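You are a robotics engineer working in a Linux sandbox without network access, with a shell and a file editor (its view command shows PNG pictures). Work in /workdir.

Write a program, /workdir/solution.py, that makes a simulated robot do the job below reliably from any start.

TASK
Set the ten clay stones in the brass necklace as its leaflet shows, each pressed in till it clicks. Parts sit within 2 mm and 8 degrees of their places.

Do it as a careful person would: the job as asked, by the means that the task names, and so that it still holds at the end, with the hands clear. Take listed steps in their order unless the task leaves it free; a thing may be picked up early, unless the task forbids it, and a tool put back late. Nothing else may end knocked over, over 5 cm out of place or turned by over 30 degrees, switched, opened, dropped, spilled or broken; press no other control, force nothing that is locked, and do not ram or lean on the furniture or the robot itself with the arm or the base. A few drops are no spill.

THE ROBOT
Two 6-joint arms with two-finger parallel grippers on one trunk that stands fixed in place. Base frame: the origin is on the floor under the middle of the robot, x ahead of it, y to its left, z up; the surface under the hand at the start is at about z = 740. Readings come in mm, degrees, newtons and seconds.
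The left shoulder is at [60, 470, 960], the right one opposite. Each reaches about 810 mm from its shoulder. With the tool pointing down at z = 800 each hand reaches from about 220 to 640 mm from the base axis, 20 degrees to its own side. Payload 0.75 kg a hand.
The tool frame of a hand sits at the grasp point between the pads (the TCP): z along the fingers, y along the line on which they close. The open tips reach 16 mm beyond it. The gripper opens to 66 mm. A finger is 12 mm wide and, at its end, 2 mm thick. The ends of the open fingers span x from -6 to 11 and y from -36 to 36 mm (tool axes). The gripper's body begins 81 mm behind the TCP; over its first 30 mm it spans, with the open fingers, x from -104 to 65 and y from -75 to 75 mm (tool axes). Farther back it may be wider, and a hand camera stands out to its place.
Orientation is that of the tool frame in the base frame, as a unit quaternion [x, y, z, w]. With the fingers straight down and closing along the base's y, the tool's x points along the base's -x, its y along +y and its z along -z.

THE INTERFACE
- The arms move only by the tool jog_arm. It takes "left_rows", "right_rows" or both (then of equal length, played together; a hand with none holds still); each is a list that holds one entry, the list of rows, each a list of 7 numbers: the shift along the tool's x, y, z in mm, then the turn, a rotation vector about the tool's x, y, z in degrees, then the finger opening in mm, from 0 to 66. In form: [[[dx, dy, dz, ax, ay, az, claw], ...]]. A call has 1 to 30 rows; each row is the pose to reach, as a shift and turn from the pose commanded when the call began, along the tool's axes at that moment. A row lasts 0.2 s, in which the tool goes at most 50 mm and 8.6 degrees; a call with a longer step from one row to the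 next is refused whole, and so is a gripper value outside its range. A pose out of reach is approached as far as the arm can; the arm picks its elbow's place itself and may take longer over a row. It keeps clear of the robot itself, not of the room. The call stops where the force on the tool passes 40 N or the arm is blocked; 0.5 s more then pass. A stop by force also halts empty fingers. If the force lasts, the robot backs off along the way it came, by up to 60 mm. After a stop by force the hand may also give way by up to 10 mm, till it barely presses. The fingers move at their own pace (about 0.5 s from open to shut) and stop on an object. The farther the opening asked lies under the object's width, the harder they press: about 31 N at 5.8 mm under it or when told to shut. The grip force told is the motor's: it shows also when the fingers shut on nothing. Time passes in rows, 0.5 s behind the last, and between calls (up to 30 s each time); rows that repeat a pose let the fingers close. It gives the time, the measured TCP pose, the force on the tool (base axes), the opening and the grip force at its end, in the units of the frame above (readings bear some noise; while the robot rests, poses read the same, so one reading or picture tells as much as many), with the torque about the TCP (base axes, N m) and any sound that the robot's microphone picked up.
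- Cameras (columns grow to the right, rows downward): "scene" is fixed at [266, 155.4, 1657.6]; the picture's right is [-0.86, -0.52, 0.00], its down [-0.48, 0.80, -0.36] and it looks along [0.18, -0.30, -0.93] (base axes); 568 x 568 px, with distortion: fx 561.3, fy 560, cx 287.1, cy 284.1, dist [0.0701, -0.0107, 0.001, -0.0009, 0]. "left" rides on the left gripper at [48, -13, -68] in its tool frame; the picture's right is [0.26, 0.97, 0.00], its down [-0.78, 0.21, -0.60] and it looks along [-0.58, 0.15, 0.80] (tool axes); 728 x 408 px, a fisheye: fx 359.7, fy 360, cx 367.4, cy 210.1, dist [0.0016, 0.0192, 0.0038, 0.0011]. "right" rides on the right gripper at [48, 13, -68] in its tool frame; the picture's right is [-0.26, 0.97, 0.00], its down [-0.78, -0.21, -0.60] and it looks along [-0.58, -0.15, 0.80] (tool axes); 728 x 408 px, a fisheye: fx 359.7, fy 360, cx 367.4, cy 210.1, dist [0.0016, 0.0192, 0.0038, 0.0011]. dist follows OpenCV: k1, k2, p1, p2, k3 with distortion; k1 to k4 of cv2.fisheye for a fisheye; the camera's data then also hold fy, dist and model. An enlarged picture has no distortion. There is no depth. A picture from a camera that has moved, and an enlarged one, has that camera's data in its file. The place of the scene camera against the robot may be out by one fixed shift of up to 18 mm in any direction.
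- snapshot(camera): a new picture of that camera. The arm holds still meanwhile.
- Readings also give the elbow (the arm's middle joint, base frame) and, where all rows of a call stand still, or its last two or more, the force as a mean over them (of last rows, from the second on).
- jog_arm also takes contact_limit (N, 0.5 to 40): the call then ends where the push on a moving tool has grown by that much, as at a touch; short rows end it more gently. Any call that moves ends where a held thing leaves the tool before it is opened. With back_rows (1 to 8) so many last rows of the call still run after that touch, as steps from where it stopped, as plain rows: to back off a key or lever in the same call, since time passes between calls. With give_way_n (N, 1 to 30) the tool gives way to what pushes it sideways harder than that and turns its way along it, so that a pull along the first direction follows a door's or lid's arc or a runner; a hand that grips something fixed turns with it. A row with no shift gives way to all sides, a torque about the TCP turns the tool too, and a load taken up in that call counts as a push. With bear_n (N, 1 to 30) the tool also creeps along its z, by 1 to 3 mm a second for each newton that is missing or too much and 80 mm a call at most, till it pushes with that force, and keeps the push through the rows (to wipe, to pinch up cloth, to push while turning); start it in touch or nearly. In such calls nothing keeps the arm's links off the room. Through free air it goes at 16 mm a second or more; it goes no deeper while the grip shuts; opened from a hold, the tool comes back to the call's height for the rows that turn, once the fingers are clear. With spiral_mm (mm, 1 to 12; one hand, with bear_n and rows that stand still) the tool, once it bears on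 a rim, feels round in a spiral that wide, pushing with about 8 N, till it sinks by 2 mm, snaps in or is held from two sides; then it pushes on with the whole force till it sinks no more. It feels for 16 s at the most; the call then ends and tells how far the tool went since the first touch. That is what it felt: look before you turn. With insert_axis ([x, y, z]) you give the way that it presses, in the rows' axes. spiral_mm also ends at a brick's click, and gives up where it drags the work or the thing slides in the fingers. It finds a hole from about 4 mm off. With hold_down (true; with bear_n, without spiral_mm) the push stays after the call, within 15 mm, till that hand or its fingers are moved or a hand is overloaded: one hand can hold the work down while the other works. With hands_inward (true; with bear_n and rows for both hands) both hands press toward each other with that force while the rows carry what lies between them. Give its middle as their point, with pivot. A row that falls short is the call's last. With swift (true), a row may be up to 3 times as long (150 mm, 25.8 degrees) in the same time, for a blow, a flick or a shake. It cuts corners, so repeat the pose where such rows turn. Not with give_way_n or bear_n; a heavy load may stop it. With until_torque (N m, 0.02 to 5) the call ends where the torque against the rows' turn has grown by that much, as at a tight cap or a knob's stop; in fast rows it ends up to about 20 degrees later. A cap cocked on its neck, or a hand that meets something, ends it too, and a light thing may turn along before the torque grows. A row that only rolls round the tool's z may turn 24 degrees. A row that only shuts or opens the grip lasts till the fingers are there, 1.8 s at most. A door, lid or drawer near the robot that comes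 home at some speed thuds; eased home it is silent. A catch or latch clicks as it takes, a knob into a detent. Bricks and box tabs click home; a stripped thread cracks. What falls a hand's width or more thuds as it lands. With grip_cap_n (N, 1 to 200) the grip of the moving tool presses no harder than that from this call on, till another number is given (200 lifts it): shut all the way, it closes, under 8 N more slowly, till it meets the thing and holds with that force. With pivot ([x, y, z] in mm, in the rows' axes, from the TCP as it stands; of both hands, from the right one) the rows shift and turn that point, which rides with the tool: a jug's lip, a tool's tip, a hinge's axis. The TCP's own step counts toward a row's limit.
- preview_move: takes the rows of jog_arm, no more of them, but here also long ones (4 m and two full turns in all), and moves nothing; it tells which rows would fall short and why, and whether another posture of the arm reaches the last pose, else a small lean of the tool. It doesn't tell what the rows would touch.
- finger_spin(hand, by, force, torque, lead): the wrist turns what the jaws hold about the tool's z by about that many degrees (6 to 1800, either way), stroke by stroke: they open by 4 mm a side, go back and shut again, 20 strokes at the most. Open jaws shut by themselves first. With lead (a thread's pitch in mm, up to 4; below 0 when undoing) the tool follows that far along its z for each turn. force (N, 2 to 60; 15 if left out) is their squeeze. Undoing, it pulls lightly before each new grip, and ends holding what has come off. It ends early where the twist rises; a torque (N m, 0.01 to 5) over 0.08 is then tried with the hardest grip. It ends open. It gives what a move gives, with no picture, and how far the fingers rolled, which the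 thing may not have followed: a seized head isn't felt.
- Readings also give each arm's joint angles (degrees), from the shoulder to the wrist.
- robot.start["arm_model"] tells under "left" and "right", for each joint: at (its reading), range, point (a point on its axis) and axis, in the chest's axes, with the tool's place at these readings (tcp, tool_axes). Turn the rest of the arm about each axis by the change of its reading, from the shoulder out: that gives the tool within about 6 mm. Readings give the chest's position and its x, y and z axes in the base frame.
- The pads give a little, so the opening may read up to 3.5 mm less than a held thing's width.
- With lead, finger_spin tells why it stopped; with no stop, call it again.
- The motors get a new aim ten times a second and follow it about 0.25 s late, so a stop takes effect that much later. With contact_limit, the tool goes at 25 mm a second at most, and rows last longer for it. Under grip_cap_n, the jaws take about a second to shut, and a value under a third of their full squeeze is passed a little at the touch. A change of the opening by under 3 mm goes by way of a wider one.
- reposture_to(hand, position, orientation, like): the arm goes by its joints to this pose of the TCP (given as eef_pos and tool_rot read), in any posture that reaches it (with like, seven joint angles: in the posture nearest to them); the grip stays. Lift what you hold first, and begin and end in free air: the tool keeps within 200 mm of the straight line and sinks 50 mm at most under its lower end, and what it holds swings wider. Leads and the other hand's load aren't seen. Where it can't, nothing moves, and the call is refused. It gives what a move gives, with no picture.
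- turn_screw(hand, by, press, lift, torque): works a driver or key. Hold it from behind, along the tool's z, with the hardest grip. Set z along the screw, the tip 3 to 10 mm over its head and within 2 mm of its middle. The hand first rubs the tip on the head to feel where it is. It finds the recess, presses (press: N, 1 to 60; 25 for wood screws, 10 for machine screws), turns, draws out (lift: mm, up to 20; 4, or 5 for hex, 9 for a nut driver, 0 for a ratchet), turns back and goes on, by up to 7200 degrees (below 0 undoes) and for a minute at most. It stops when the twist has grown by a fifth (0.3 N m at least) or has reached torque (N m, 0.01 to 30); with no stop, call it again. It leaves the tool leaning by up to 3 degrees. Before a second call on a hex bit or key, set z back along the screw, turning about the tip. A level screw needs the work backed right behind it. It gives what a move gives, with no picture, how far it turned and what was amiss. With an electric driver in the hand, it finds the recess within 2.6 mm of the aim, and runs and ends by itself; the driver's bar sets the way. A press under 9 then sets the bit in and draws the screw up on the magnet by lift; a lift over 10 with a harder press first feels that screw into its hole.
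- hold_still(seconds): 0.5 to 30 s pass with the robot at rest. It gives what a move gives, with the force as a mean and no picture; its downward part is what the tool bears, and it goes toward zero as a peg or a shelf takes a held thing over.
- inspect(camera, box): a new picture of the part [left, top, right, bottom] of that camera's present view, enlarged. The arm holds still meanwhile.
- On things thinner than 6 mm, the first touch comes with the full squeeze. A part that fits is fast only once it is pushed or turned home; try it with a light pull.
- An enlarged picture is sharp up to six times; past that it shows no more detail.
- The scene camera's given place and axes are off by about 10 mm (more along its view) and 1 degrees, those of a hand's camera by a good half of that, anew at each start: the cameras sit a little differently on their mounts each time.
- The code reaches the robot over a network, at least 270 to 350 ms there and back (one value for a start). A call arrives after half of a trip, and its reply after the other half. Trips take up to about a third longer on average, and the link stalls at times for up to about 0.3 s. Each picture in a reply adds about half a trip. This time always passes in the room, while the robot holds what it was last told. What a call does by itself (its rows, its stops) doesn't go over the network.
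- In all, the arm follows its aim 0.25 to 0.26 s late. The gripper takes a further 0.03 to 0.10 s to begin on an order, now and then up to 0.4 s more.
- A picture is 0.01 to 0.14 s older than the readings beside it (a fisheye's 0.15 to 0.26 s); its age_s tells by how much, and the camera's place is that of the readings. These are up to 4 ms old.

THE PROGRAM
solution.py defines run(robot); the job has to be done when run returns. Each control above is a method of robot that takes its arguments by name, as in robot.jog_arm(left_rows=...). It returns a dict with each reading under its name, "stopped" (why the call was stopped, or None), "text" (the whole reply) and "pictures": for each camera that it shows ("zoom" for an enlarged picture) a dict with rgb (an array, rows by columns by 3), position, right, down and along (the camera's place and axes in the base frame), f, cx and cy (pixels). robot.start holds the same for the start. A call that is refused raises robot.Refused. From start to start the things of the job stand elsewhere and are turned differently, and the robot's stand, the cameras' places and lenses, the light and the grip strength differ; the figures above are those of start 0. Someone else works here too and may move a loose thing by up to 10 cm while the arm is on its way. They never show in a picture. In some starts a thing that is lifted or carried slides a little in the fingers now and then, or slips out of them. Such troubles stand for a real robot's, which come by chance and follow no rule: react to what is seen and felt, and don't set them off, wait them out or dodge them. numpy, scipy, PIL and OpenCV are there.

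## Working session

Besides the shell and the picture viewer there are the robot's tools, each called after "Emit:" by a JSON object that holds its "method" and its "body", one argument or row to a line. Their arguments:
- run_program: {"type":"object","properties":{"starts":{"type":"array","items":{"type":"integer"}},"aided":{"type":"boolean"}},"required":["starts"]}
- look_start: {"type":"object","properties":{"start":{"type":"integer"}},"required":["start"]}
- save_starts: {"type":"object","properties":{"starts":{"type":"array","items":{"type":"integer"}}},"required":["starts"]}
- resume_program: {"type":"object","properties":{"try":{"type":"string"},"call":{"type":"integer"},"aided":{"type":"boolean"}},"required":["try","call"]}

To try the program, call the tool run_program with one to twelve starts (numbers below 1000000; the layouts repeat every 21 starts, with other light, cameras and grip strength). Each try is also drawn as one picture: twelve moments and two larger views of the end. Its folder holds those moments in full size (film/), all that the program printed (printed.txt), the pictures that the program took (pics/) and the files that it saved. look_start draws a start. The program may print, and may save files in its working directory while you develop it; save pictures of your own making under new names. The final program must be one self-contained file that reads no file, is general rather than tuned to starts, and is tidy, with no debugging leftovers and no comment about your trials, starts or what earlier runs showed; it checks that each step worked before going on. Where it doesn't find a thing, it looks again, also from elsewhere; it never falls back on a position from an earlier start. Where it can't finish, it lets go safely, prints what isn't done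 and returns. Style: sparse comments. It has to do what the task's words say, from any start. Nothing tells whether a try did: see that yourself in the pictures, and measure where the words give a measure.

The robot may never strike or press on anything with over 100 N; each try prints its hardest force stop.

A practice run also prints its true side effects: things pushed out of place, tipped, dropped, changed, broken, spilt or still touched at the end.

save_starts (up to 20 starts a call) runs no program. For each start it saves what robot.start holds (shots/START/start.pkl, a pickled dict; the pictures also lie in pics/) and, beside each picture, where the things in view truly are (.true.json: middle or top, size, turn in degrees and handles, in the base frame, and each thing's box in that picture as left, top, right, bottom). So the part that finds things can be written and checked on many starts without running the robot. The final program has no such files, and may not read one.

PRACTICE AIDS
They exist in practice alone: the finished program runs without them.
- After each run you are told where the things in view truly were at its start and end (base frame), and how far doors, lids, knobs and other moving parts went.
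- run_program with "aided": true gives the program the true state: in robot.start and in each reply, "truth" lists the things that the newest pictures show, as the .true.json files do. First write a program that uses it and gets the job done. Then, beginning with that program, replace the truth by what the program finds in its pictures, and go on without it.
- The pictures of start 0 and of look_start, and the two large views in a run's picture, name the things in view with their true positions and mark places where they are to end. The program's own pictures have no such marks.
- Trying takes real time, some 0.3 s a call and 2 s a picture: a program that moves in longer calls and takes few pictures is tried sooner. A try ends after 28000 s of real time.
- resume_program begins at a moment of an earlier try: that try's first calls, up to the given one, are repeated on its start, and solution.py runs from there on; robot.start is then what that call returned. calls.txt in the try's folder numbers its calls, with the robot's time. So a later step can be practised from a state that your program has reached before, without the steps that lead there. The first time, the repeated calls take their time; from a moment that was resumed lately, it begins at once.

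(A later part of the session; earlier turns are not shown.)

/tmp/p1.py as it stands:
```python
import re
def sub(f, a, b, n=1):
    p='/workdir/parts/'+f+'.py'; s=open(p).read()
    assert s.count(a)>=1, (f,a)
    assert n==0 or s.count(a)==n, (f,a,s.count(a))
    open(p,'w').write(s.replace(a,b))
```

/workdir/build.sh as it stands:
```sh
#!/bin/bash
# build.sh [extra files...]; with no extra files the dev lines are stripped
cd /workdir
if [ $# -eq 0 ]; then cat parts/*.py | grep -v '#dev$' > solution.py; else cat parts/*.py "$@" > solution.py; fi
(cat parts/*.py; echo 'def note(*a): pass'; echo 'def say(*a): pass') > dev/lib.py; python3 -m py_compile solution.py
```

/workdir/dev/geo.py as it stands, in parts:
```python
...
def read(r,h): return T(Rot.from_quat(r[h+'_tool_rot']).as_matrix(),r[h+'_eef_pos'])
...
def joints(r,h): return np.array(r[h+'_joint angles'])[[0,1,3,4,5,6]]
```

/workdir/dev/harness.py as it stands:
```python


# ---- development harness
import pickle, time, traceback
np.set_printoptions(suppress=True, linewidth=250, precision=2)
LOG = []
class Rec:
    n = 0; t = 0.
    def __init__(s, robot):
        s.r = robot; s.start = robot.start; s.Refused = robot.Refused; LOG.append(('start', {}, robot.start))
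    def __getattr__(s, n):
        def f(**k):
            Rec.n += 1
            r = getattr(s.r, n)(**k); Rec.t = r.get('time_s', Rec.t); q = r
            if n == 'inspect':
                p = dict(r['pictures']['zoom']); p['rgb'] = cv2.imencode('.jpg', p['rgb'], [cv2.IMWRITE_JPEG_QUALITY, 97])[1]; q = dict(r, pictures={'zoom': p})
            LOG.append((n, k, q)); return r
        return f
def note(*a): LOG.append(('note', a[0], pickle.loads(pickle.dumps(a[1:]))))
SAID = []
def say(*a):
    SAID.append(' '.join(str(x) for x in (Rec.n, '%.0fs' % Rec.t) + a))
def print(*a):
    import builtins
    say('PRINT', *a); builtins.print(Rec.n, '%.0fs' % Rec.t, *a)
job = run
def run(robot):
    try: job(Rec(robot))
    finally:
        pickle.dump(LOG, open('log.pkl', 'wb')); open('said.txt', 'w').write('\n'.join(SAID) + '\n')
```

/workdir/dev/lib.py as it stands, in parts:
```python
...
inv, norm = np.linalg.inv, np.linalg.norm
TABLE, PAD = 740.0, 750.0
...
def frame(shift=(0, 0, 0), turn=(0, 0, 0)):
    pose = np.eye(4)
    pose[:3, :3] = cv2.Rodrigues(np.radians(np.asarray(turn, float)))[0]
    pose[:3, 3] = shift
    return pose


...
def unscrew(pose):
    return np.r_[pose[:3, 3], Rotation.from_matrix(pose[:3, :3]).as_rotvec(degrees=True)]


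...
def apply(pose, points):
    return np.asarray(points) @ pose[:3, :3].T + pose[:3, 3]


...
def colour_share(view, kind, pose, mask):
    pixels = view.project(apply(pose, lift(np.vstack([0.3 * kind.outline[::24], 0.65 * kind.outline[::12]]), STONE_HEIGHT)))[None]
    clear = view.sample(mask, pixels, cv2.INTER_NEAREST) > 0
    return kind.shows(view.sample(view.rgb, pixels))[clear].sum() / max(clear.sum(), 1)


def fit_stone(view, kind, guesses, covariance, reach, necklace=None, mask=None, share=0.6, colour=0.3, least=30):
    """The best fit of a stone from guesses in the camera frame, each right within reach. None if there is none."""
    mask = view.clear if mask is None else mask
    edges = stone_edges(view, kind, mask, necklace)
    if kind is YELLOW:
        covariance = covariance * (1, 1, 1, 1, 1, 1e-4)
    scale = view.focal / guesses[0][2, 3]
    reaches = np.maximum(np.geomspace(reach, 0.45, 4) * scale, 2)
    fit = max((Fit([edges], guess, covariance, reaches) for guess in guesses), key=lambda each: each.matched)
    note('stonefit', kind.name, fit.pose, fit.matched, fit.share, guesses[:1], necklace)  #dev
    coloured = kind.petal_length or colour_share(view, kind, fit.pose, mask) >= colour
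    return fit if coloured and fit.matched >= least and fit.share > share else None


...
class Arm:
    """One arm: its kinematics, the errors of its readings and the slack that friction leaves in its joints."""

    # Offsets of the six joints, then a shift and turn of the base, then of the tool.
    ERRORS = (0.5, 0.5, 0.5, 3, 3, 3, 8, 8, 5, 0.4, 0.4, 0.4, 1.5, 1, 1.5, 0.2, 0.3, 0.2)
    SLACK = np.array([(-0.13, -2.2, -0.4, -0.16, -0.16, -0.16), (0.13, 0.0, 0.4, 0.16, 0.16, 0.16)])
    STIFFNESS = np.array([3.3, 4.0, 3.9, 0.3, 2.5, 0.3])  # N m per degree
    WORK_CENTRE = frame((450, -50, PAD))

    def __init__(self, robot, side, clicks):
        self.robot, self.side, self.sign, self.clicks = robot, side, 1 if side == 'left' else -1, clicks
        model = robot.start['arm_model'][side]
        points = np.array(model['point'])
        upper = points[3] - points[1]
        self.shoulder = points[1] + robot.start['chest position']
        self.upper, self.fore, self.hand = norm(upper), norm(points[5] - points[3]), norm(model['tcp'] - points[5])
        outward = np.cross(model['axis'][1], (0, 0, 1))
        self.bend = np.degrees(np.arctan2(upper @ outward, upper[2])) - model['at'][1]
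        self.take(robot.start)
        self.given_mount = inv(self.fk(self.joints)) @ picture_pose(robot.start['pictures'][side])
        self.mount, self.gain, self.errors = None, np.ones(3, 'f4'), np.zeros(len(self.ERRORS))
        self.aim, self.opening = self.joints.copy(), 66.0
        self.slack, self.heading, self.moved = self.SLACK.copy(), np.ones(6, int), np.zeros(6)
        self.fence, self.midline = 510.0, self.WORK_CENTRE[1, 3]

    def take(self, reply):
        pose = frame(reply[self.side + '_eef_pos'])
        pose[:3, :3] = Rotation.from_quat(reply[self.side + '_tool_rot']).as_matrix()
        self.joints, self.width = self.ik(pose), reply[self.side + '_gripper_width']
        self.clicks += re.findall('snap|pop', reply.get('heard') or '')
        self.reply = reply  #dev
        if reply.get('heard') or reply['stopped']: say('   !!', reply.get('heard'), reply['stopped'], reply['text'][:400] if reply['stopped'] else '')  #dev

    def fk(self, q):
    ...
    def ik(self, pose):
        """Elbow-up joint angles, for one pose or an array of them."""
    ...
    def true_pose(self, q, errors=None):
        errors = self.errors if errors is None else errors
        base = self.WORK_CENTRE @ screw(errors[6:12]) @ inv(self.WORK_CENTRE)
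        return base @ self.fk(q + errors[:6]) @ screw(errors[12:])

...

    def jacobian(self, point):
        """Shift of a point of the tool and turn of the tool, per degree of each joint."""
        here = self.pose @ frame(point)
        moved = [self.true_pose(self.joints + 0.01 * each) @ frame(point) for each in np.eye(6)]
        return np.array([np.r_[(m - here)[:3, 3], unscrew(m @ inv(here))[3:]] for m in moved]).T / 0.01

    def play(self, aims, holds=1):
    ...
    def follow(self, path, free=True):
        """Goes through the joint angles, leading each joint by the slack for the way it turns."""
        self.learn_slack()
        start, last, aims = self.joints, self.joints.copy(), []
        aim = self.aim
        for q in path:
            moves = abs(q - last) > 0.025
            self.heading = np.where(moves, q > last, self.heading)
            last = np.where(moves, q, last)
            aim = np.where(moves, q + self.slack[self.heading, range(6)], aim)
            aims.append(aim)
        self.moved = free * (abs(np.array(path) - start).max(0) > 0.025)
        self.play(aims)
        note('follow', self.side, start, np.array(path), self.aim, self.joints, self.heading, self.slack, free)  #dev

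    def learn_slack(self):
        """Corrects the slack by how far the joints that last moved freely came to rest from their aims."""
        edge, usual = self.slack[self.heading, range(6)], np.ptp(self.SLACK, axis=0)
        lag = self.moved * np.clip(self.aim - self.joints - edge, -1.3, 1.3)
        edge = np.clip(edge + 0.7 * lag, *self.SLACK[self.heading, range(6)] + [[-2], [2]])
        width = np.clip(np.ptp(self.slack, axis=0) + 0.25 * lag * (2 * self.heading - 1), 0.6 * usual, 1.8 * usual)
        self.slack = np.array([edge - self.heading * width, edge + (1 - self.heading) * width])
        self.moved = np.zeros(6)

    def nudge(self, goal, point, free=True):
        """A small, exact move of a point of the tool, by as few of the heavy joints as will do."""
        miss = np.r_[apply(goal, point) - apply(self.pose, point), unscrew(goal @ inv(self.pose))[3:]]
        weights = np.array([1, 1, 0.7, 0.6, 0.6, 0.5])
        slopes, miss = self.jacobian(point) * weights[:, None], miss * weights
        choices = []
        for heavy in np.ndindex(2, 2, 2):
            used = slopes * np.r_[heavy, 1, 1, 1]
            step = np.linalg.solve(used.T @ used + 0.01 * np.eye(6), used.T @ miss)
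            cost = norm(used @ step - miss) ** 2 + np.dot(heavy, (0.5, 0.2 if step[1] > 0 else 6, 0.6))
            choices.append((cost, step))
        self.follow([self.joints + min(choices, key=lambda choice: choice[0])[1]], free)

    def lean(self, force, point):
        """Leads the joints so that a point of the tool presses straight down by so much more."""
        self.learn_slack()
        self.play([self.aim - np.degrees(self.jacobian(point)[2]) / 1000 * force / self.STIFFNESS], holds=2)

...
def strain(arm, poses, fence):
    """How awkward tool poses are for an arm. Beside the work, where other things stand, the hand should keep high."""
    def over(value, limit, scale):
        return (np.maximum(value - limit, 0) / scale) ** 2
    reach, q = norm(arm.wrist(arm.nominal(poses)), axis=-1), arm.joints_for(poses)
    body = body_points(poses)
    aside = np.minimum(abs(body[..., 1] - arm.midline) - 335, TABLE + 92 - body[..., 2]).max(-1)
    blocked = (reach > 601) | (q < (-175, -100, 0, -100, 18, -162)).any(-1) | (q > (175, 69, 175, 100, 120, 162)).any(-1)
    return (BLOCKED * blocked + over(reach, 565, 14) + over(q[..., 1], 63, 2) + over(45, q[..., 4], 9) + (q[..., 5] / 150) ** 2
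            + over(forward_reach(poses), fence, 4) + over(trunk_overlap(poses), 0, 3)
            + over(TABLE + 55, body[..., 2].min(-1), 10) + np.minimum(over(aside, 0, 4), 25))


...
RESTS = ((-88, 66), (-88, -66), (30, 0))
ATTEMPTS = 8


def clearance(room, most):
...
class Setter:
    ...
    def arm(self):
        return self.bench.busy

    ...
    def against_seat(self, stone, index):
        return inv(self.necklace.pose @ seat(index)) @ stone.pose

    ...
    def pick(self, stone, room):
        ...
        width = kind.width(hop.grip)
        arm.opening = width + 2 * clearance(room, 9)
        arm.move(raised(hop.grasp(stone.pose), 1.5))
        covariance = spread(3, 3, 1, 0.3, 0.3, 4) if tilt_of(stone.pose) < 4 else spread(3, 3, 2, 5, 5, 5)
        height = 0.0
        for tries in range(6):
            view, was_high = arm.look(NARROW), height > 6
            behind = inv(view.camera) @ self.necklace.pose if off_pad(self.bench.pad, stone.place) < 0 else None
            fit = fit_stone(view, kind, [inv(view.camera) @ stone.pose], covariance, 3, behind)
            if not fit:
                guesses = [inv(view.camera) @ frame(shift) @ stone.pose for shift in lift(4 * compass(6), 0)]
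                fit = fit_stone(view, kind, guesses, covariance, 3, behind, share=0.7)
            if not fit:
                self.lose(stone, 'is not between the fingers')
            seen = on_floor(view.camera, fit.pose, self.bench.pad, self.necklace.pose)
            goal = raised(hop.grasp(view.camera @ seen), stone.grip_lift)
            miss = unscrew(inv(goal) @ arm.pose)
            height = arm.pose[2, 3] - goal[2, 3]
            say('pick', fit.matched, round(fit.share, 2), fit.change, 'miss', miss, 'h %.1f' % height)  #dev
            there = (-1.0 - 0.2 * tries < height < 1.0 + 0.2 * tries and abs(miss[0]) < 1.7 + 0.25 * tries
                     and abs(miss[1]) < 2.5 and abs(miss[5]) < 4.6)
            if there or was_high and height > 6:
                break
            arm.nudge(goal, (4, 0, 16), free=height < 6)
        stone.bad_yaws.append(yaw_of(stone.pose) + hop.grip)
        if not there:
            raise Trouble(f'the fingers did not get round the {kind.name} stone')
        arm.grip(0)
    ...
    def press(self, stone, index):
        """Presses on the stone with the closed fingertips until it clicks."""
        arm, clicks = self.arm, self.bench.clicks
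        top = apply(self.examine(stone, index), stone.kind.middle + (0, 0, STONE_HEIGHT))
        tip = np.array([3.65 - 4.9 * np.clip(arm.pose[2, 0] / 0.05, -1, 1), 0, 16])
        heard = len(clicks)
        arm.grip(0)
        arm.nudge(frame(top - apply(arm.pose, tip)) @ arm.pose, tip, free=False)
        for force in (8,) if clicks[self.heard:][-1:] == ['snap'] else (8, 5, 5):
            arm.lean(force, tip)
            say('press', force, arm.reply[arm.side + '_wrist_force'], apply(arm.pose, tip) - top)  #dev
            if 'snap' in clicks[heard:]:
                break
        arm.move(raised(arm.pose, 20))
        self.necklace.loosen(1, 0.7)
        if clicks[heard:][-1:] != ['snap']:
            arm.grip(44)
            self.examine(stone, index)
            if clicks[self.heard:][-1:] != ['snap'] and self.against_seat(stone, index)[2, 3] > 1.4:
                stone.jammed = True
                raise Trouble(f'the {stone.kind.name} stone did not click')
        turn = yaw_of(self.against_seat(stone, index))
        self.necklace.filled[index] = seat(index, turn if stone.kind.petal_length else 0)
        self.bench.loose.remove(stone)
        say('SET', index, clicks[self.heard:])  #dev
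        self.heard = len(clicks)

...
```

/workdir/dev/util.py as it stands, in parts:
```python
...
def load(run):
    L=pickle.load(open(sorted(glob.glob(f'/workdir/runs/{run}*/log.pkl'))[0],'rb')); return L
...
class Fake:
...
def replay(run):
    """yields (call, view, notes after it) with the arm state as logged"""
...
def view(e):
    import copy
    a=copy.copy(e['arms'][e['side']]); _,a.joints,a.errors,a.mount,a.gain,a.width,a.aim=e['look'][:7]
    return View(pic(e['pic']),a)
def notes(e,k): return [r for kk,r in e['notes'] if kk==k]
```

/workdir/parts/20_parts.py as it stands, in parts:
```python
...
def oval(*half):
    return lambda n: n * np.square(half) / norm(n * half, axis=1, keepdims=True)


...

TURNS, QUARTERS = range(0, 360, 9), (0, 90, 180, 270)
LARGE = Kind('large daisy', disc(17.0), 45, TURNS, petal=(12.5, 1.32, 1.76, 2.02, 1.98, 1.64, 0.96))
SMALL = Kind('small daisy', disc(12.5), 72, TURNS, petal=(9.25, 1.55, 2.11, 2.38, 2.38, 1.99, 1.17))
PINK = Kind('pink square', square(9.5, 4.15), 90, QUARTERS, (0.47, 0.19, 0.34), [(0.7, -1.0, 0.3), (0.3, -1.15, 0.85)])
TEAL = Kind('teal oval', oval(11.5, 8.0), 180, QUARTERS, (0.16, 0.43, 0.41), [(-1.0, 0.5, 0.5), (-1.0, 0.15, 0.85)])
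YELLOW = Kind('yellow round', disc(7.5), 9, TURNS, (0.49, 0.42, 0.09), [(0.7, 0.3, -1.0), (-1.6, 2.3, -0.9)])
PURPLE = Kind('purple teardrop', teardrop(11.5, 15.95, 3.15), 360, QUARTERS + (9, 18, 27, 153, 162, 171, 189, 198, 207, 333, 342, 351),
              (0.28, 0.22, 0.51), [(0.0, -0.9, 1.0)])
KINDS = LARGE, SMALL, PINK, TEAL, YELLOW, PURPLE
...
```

View /workdir/v/a.png

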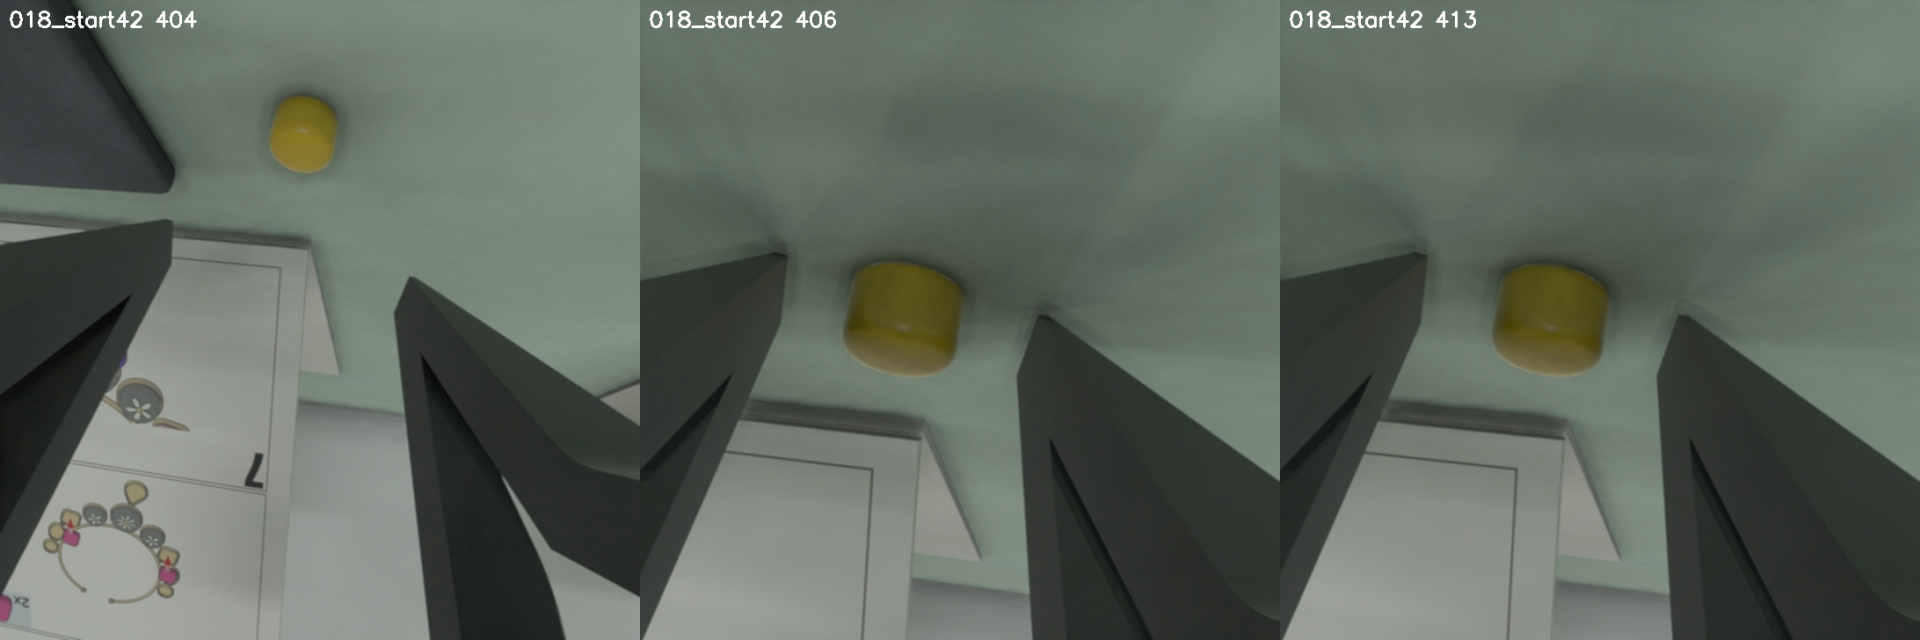

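```bash
cd /workdir/dev; python3 - <<'EOF'
from util import *
L,V=replay('018_start42')
for c in (406,413):
    v=view(V[c])
    for r in notes(V[c],'stonefit'): print(c,r[2],round(r[3],2),'colour',colour_share(v,YELLOW,r[1],v.clear))
S=[];R=[]
for run in sorted(glob.glob('/workdir/runs/01[578]_*')):
    L=load(run.split('/')[-1]); E=[]
    for n,k,r in L:
        if n=='note' and k=='follow' and r[7]:
            sw=abs(r[4]-r[1])>3; lag=r[3]-r[4]-Arm.SLACK[r[5],range(6)]
            E.append(np.where(sw,lag,np.nan))
    E=np.array(E); print(run[-11:],np.nanpercentile(E,2,axis=0),np.nanpercentile(E,98,axis=0)); S.append(E)
S=np.vstack(S); print(np.nanpercentile(S,(0.2,2,16,50,84,98,99.8),axis=0))
EOF
```

```text
406 119 0.99 colour 0.2222222222222222
406 119 0.99 colour 0.2222222222222222
413 117 0.98 colour 0.24444444444444444
413 117 0.98 colour 0.26666666666666666
015_start10 [-0.72 -0.23 -1.8  -0.39 -0.67 -1.65] [0.29 1.43 0.5  1.64 0.7  0.64]
015_start13 [-0.53 -0.32 -1.3  -0.35 -1.01 -1.11] [0.3  1.43 1.07 1.64 0.57 0.71]
015_start15 [-0.61 -0.14 -0.73 -0.34 -0.7  -1.76] [0.16 1.23 0.52 1.69 0.46 0.48]
015_start17 [-0.57 -0.3  -1.01 -0.16 -1.   -1.32] [0.38 1.26 0.59 1.45 0.56 0.41]
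015_start18 [-0.52 -0.4  -1.2  -0.04 -0.9  -1.34] [0.28 1.38 0.46 1.12 0.45 0.52]
015_start19 [-0.88  0.03 -1.25 -0.25 -0.47 -1.83] [0.39 1.54 0.53 1.4  0.83 0.56]
015_start28 [-0.12  0.25 -0.83 -0.85 -0.77 -0.58] [0.42 1.57 0.52 0.71 0.38 0.92]
015_start32 [-0.7  -0.07 -1.04 -0.4  -0.59 -1.62] [0.16 1.35 0.43 1.44 0.48 0.44]
015_start33 [-0.79  0.05 -1.4  -0.04 -0.79 -1.69] [0.34 1.52 0.72 1.41 0.54 0.61]
015_start35 [-0.51  0.07 -1.6  -0.36 -0.89 -1.42] [0.48 1.84 0.8  1.25 1.3  0.94]
/015_start6 [-0.55 -0.05 -0.91  0.01 -0.61 -1.65] [0.14 1.17 0.21 1.39 0.32 0.25]
/015_start8 [-0.6  -0.06 -1.34 -0.05 -0.91 -1.71] [0.2  1.54 0.4  0.92 0.63 0.35]
017_start21 [-0.3  -1.16 -2.09 -0.33 -0.51 -1.24] [0.46 1.2  0.66 1.24 1.28 0.79]
017_start22 [-0.38 -0.27 -1.19 -0.08 -0.68 -1.07] [0.25 1.16 0.51 1.31 0.49 0.18]
017_start23 [-0.71 -0.12 -0.97 -0.24 -0.78 -1.71] [0.18 1.16 0.39 1.49 0.4  0.4 ]
017_start24 [-0.95 -0.24 -1.1  -0.37 -0.57 -1.92] [0.21 1.2  0.49 1.56 0.57 0.38]
017_start26 [-0.38 -0.19 -0.64 -0.14 -0.7  -1.24] [0.26 1.23 1.28 1.4  0.39 0.3 ]
017_start27 [-0.59  0.04 -1.44 -0.43 -0.62 -1.68] [0.21 1.42 0.4  1.65 0.66 0.51]
017_start29 [-0.64 -0.09 -0.97 -0.37 -0.53 -1.66] [0.17 1.36 0.11 0.6  0.47 0.35]
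017_start30 [-0.4  -0.43 -0.99 -0.32 -1.15 -1.14] [0.2  1.29 0.81 1.19 0.28 0.38]
017_start31 [-0.51 -0.05 -0.97 -0.33 -0.61 -1.48] [0.3  1.28 0.4  1.4  0.55 0.3 ]
017_start34 [-0.61  0.05 -0.94  0.01 -0.59 -1.37] [0.25 1.28 0.4  1.42 0.38 0.17]
017_start36 [-0.71 -0.04 -0.81 -0.27 -0.77 -1.92] [0.12 1.22 0.21 1.4  0.47 0.39]
017_start37 [-0.9  -0.32 -0.95 -0.03 -0.59 -1.88] [0.25 1.16 0.63 1.44 0.43 0.19]
018_start38 [-0.69  0.15 -0.93 -0.22 -0.77 -1.63] [0.16 1.23 0.75 1.59 0.37 0.25]
018_start39 [-0.31 -0.49 -1.22 -0.15 -0.55 -1.2 ] [0.22 1.23 0.37 1.25 0.4  0.37]
018_start40 [-0.97  0.06 -0.97 -0.41 -0.65 -1.87] [0.33 1.57 0.61 0.88 0.71 0.55]
018_start42 [-0.9  -0.28 -3.46 -0.36 -0.98 -2.51] [0.26 2.44 1.01 2.46 1.79 1.38]
018_start44 [-0.46 -0.35 -1.2  -1.25 -0.82 -0.64] [0.37 1.09 0.79 0.68 0.48 0.94]
018_start46 [-0.67 -0.33 -1.14  0.15 -0.68 -1.66] [0.31 1.05 0.6  1.51 0.55 0.26]
018_start49 [-0.32 -0.47 -0.95 -0.31 -0.73 -0.96] [0.28 1.22 1.05 1.01 0.68 0.64]
018_start53 [-0.92 -0.09 -1.41 -0.2  -0.53 -2.  ] [0.25 1.53 0.29 1.56 0.85 0.5 ]
018_start55 [-0.73 -0.35 -1.25 -0.   -0.89 -1.42] [0.52 1.36 0.86 1.6  0.64 0.68]
018_start56 [-0.46  0.06 -0.69 -0.5  -0.94 -1.03] [0.2  1.15 1.14 0.96 0.4  0.42]
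018_start63 [-0.44 -0.24 -0.92 -0.22 -1.05 -1.24] [0.19 1.06 0.77 1.26 0.32 0.53]
018_start77 [-0.45 -0.13 -0.74 -0.91 -0.8  -1.18] [0.26 1.21 1.14 1.07 0.46 0.84]
[[-1.03 -1.   -2.99 -1.23 -1.2  -2.09]
 [-0.71 -0.58 -1.45 -0.65 -0.84 -1.67]
 [-0.19  0.15 -0.65 -0.05 -0.43 -0.51]
 [-0.01  0.64 -0.22  0.31 -0.06 -0.11]
 [ 0.13  1.06  0.17  0.75  0.3   0.21]
 [ 0.35  1.49  0.76  1.61  0.81  0.68]
 [ 0.61  2.27  1.4   2.19  1.66  1.24]]
```

```bash
cd /workdir && cat > /tmp/e4.py <<'EOF'
exec(open('/tmp/p1.py').read())
sub('40_arm','''    WORK_CENTRE = frame((450, -50, PAD))
''','''    SHOULDER_END = 69.3
    WORK_CENTRE = frame((450, -50, PAD))
''')
sub('40_arm','''        self.slack, self.heading, self.moved = self.SLACK.copy(), np.ones(6, int), np.zeros(6)
''','''        self.slack, self.drift, self.heading, self.moved = self.SLACK.copy(), np.zeros(6), np.ones(6, int), np.zeros(6)
''')
sub('40_arm','''        self.joints, self.width = self.ik(pose), reply[self.side + '_gripper_width']
''','''        self.joints, self.width = self.ik(pose), reply[self.side + '_gripper_width']
        self.push = reply[self.side + '_wrist_force'][2]
''')
sub('40_arm','''    def jacobian(self, point):
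        """Shift of a point of the tool and turn of the tool, per degree of each joint."""
        here = self.pose @ frame(point)
        moved = [self.true_pose(self.joints + 0.01 * each) @ frame(point) for each in np.eye(6)]
        return np.array([np.r_[(m - here)[:3, 3], unscrew(m @ inv(here))[3:]] for m in moved]).T / 0.01
''','''    def jacobian(self, q, point):
        """Shift of a point of the tool and turn of the tool, per degree of each joint."""
        here = self.true_pose(q) @ frame(point)
        moved = [self.true_pose(q + 0.01 * each) @ frame(point) for each in np.eye(6)]
        return np.array([np.r_[(m - here)[:3, 3], unscrew(m @ inv(here))[3:]] for m in moved]).T / 0.01

    def step(self, q, goal, point, heavy):
        """The step of the wrist and of the chosen heavy joints that best brings the tool to the goal, and its miss."""
        pose, weights = self.true_pose(q), np.array([1, 1, 0.7, 0.6, 0.6, 0.5])
        miss = np.r_[apply(goal, point) - apply(pose, point), unscrew(goal @ inv(pose))[3:]] * weights
        slopes = self.jacobian(q, point) * weights[:, None] * np.r_[heavy, 1, 1, 1]
        step = np.linalg.solve(slopes.T @ slopes + 0.01 * np.eye(6), slopes.T @ miss)
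        return step, norm(slopes @ step - miss)

    def in_range(self, q):
        """Where the shoulder would pass its end, the hand leans so that the fingertips still get there."""
        if q[1] > self.SHOULDER_END:
            goal, q = self.true_pose(q), np.r_[q[0], self.SHOULDER_END, q[2] + 1.8 * (q[1] - self.SHOULDER_END), q[3:]]
            for _ in range(3):
                q += self.step(q, goal, (0, 0, 16), (1, 0, 1))[0]
        return q
''')
sub('40_arm','''        aim = self.aim
        for q in path:
''','''        aim, path = self.aim, [self.in_range(q) for q in path]
        for q in path:
''')
sub('40_arm','''        self.moved = free * (abs(np.array(path) - start).max(0) > 0.025)
''','''        self.moved = free * abs(np.array(path) - start).max(0)
''')
sub('40_arm','''        """Corrects the slack by how far the joints that last moved freely came to rest from their aims."""
        edge, usual = self.slack[self.heading, range(6)], np.ptp(self.SLACK, axis=0)
        lag = self.moved * np.clip(self.aim - self.joints - edge, -1.3, 1.3)
        edge = np.clip(edge + 0.7 * lag, *self.SLACK[self.heading, range(6)] + [[-2], [2]])
        width = np.clip(np.ptp(self.slack, axis=0) + 0.25 * lag * (2 * self.heading - 1), 0.6 * usual, 1.8 * usual)
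''','''        """Corrects the slack by how far the joints that last moved freely came to rest from their aims.

        Short moves may have been blocked, so they can take it only so far from what the last long move showed.
        """
        edge, usual = self.slack[self.heading, range(6)], self.SLACK[self.heading, range(6)]
        lag = (self.moved > 0.025) * np.clip(self.aim - self.joints - edge, -1.3, 1.3)
        self.drift = np.where(self.moved > 3, edge + 0.7 * lag - usual, self.drift)
        edge = np.clip(edge + 0.7 * lag, usual + self.drift - 1.8, usual + self.drift + 1.8)
        width = np.ptp(self.slack, axis=0) + 0.25 * lag * (2 * self.heading - 1)
        width = np.clip(width, *np.outer((0.6, 1.8), np.ptp(self.SLACK, axis=0)))
''')
sub('40_arm','''        miss = np.r_[apply(goal, point) - apply(self.pose, point), unscrew(goal @ inv(self.pose))[3:]]
        weights = np.array([1, 1, 0.7, 0.6, 0.6, 0.5])
        slopes, miss = self.jacobian(point) * weights[:, None], miss * weights
        choices = []
        for heavy in np.ndindex(2, 2, 2):
            used = slopes * np.r_[heavy, 1, 1, 1]
            step = np.linalg.solve(used.T @ used + 0.01 * np.eye(6), used.T @ miss)
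            cost = norm(used @ step - miss) ** 2 + np.dot(heavy, (0.5, 0.2 if step[1] > 0 else 6, 0.6))
            choices.append((cost, step))
''','''        choices = []
        for heavy in np.ndindex(2, 2, 2):
            step, miss = self.step(self.joints, goal, point, heavy)
            if step[1] <= 0 or self.joints[1] < self.SHOULDER_END:
                choices.append((miss ** 2 + np.dot(heavy, (0.5, 0.2 if step[1] > 0 else 6, 0.6)), step))
''')
sub('40_arm','np.degrees(self.jacobian(point)[2])','np.degrees(self.jacobian(self.joints, point)[2])')
sub('60_plan','(q > (175, 69, 175, 100, 120, 162))','(q > (175, 71, 175, 100, 120, 162))')
sub('20_parts',"oval(11.5, 8.0), 180, QUARTERS, (0.16","oval(11.5, 8.0), 180, ABOUT_AXIS, (0.16")
sub('20_parts',"""360, QUARTERS + (9, 18, 27, 153, 162, 171, 189, 198, 207, 333, 342, 351),
              (0.28, 0.22, 0.51), [(0.0, -0.9, 1.0)])""","""360, ABOUT_AXIS, (0.28, 0.22, 0.51), [(0.0, -0.9, 1.0)])""")
sub('20_parts',"""TURNS, QUARTERS = range(0, 360, 9), (0, 90, 180, 270)
""","""TURNS, QUARTERS = range(0, 360, 9), (0, 90, 180, 270)
ABOUT_AXIS = QUARTERS + (9, 18, 27, 153, 162, 171, 189, 198, 207, 333, 342, 351)
""")
sub('80_job','''[inv(view.camera) @ stone.pose], covariance, 3, behind)
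''','''[inv(view.camera) @ stone.pose], covariance, 3, behind, colour=0.1)
''')
sub('80_job','there = (-1.0 - 0.2 * tries < height','there = (-1.7 - 0.2 * tries < height')
sub('80_job','''        for force in (8,) if clicks[self.heard:][-1:] == ['snap'] else (8, 5, 5):
            arm.lean(force, tip)
            say('press', force, arm.reply[arm.side + '_wrist_force'], apply(arm.pose, tip) - top)  #dev
            if 'snap' in clicks[heard:]:
                break
''','''        for force in (8, 5, 5, 5, 5, 5, 5, 5):
            arm.lean(force, tip)
            say('press', force, arm.reply[arm.side + '_wrist_force'], apply(arm.pose, tip) - top)  #dev
            firm = arm.push > FIRM_PUSH
            if firm or clicks[self.heard:][-1:] == ['snap']:
                break
''')
sub('80_job','''            if clicks[self.heard:][-1:] != ['snap'] and self.against_seat(stone, index)[2, 3] > 1.4:
                stone.jammed = True
''','''            stone.jammed = firm and self.against_seat(stone, index)[2, 3] > 1.4
            if clicks[self.heard:][-1:] != ['snap'] and (stone.jammed or not firm):
''')
sub('80_job','ATTEMPTS = 8\n','ATTEMPTS = 8\nFIRM_PUSH = 21.0\n')
EOF
python3 /tmp/e4.py && ./build.sh dev/harness.py && cd dev && python3 t41.py > /tmp/after2.txt; diff <(cut -d' ' -f1,5- /tmp/after.txt) <(cut -d' ' -f1,5- /tmp/after2.txt) | grep '^>' ; python3 - <<'EOF'
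from util import *
L=load('018_start42'); a=Arm(Fake(L),'left',[]); i=0
for n,k,r in L:
    if n not in('note','start'): i+=1
    if n=='note' and k=='follow' and i in(253,255):
        q=r[2][-1]; p=a.in_range(q); print(q,p,unscrew(inv(a.fk(q)@frame((0,0,16)))@a.fk(p)@frame((0,0,16))))
EOF
```

```text
> 0 l:r-16(1) s:l-28(4) s:r-12(1) p:l-32(7) p:l-8(14)>r-20 t:l-28(6) t:r-16(3) y:l-32(10) y:r-20(3) p:r-8(0)
> 4 l:r-4(0) s:l-16(2) s:r0(0) p:l20(2) p:r0(1) t:l20(3) t:r4(1) y:l-24(3) y:r-12(1) p:l-24(3)
> 5 l:r8(0) s:l-12(1) s:r8(1) p:l-12(1) p:r0(0) t:r-8(0) t:r16(3) y:r-8(1) y:r12(1) p:l-16(2)
> 7 l:r-8(1) s:l16(2) s:r4(0) p:l20(2) p:r-28(6) t:l20(3) t:l0(13)>r-12 y:r-36(18) y:r-12(1) p:l-20(15)>r-12
> 10 l:r8(0) s:l-20(2) s:r0(0) p:r-4(1) p:r4(0) t:l-24(4) t:r-8(0) y:l-24(3) y:r-16(2) p:l-28(16)>r0
> 11 l:r0(0) s:l-20(2) s:r8(0) p:l-20(2) p:r8(0) t:l-24(4) t:r4(0) y:l24(3) y:r0(0) p:l-16(16)
> 13 l:r-8(1) s:l-24(3) s:r0(0) p:l20(2) p:r0(0) t:l-20(3) t:r-8(1) y:l-24(3) y:r-12(1) p:l12(17)>r-12
> 14 l:l-28(5) s:l-28(4) s:r-12(1) p:l-32(7) p:l-32(21)>r-20 t:l28(6) t:r-16(2) y:l-32(7) y:r-20(3) p:l-20(6)
> 16 l:r4(0) s:l0(0) s:r8(0) p:l8(1) p:r-12(1) t:l-12(1) t:r12(1) y:l-4(0) y:r4(1) p:l12(1)
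> 18 l:l-24(3) s:r-4(0) s:r4(0) p:l-20(2) p:r8(0) t:r-20(2) t:r0(0) y:l-24(3) y:r4(0) p:r0(0)
> 19 l:r4(0) s:l8(1) s:r0(0) p:l0(0) p:r20(2) t:r-16(8) t:r8(0) y:l8(1) y:r0(0) p:l0(0)
[-49.82  72.79  26.66  31.68  66.82 -58.77] [-49.65  69.3   33.94  32.51  61.78 -60.49] [ 0.05  0.14 -0.11  1.55 -0.8   0.3 ]
[-49.54  75.73  20.68  30.4   69.09 -55.98] [-49.26  69.3   34.04  31.82  60.29 -59.13] [ 0.09  0.21 -0.18  2.4  -1.3   0.46]
```

```bash
cd /workdir && ./build.sh dev/harness.py && wc -l solution.py && python -c "import ast;ast.parse(open('solution.py').read())" && ls parts dev runs 2>/dev/null | head -100
```

```text
1550 solution.py
dev:
all.json
base0.py
close.pkl
drop.py
e1.py
e2.py
e3.py
geo.py
harness.py
held.pkl
kin.pkl
lib.py
lib_old.py
mounts.pkl
neck.pkl
prof.pkl
prof2.pkl
said.sh
seated.pkl
stones.pkl
t1.py
t10.py
t11.py
t12.py
t13.py
t14.py
t15.py
t16.py
t17.py
t18.py
t19.py
t2.py
t20.py
t21.py
t22.py
t23.py
t24.py
t25.py
t26.py
t27.py
t28.py
t29.py
t3.py
t30.py
t31.py
t32.py
t33.py
t34.py
t35.py
t36.py
t37.py
t38.py
t39.py
t4.py
t40.py
t41.py
t42.py
t43.py
t44.py
t45.py
t46.py
t47.py
t48.py
t49.py
t5.py
t50.py
t51.py
t6.py
t7.py
t8.py
t9.py
util.py

parts:
10_geometry.py
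20_parts.py
30_vision.py
40_arm.py
50_necklace.py
60_plan.py
70_bench.py
80_job.py

runs:
002_start1
003_start4
004_start4
005_start1
006_start1
007_start1
008_start16
008_start4
008_start9
009_start4
010_start4
011_start4
012_start1
012_start16
012_start19
```

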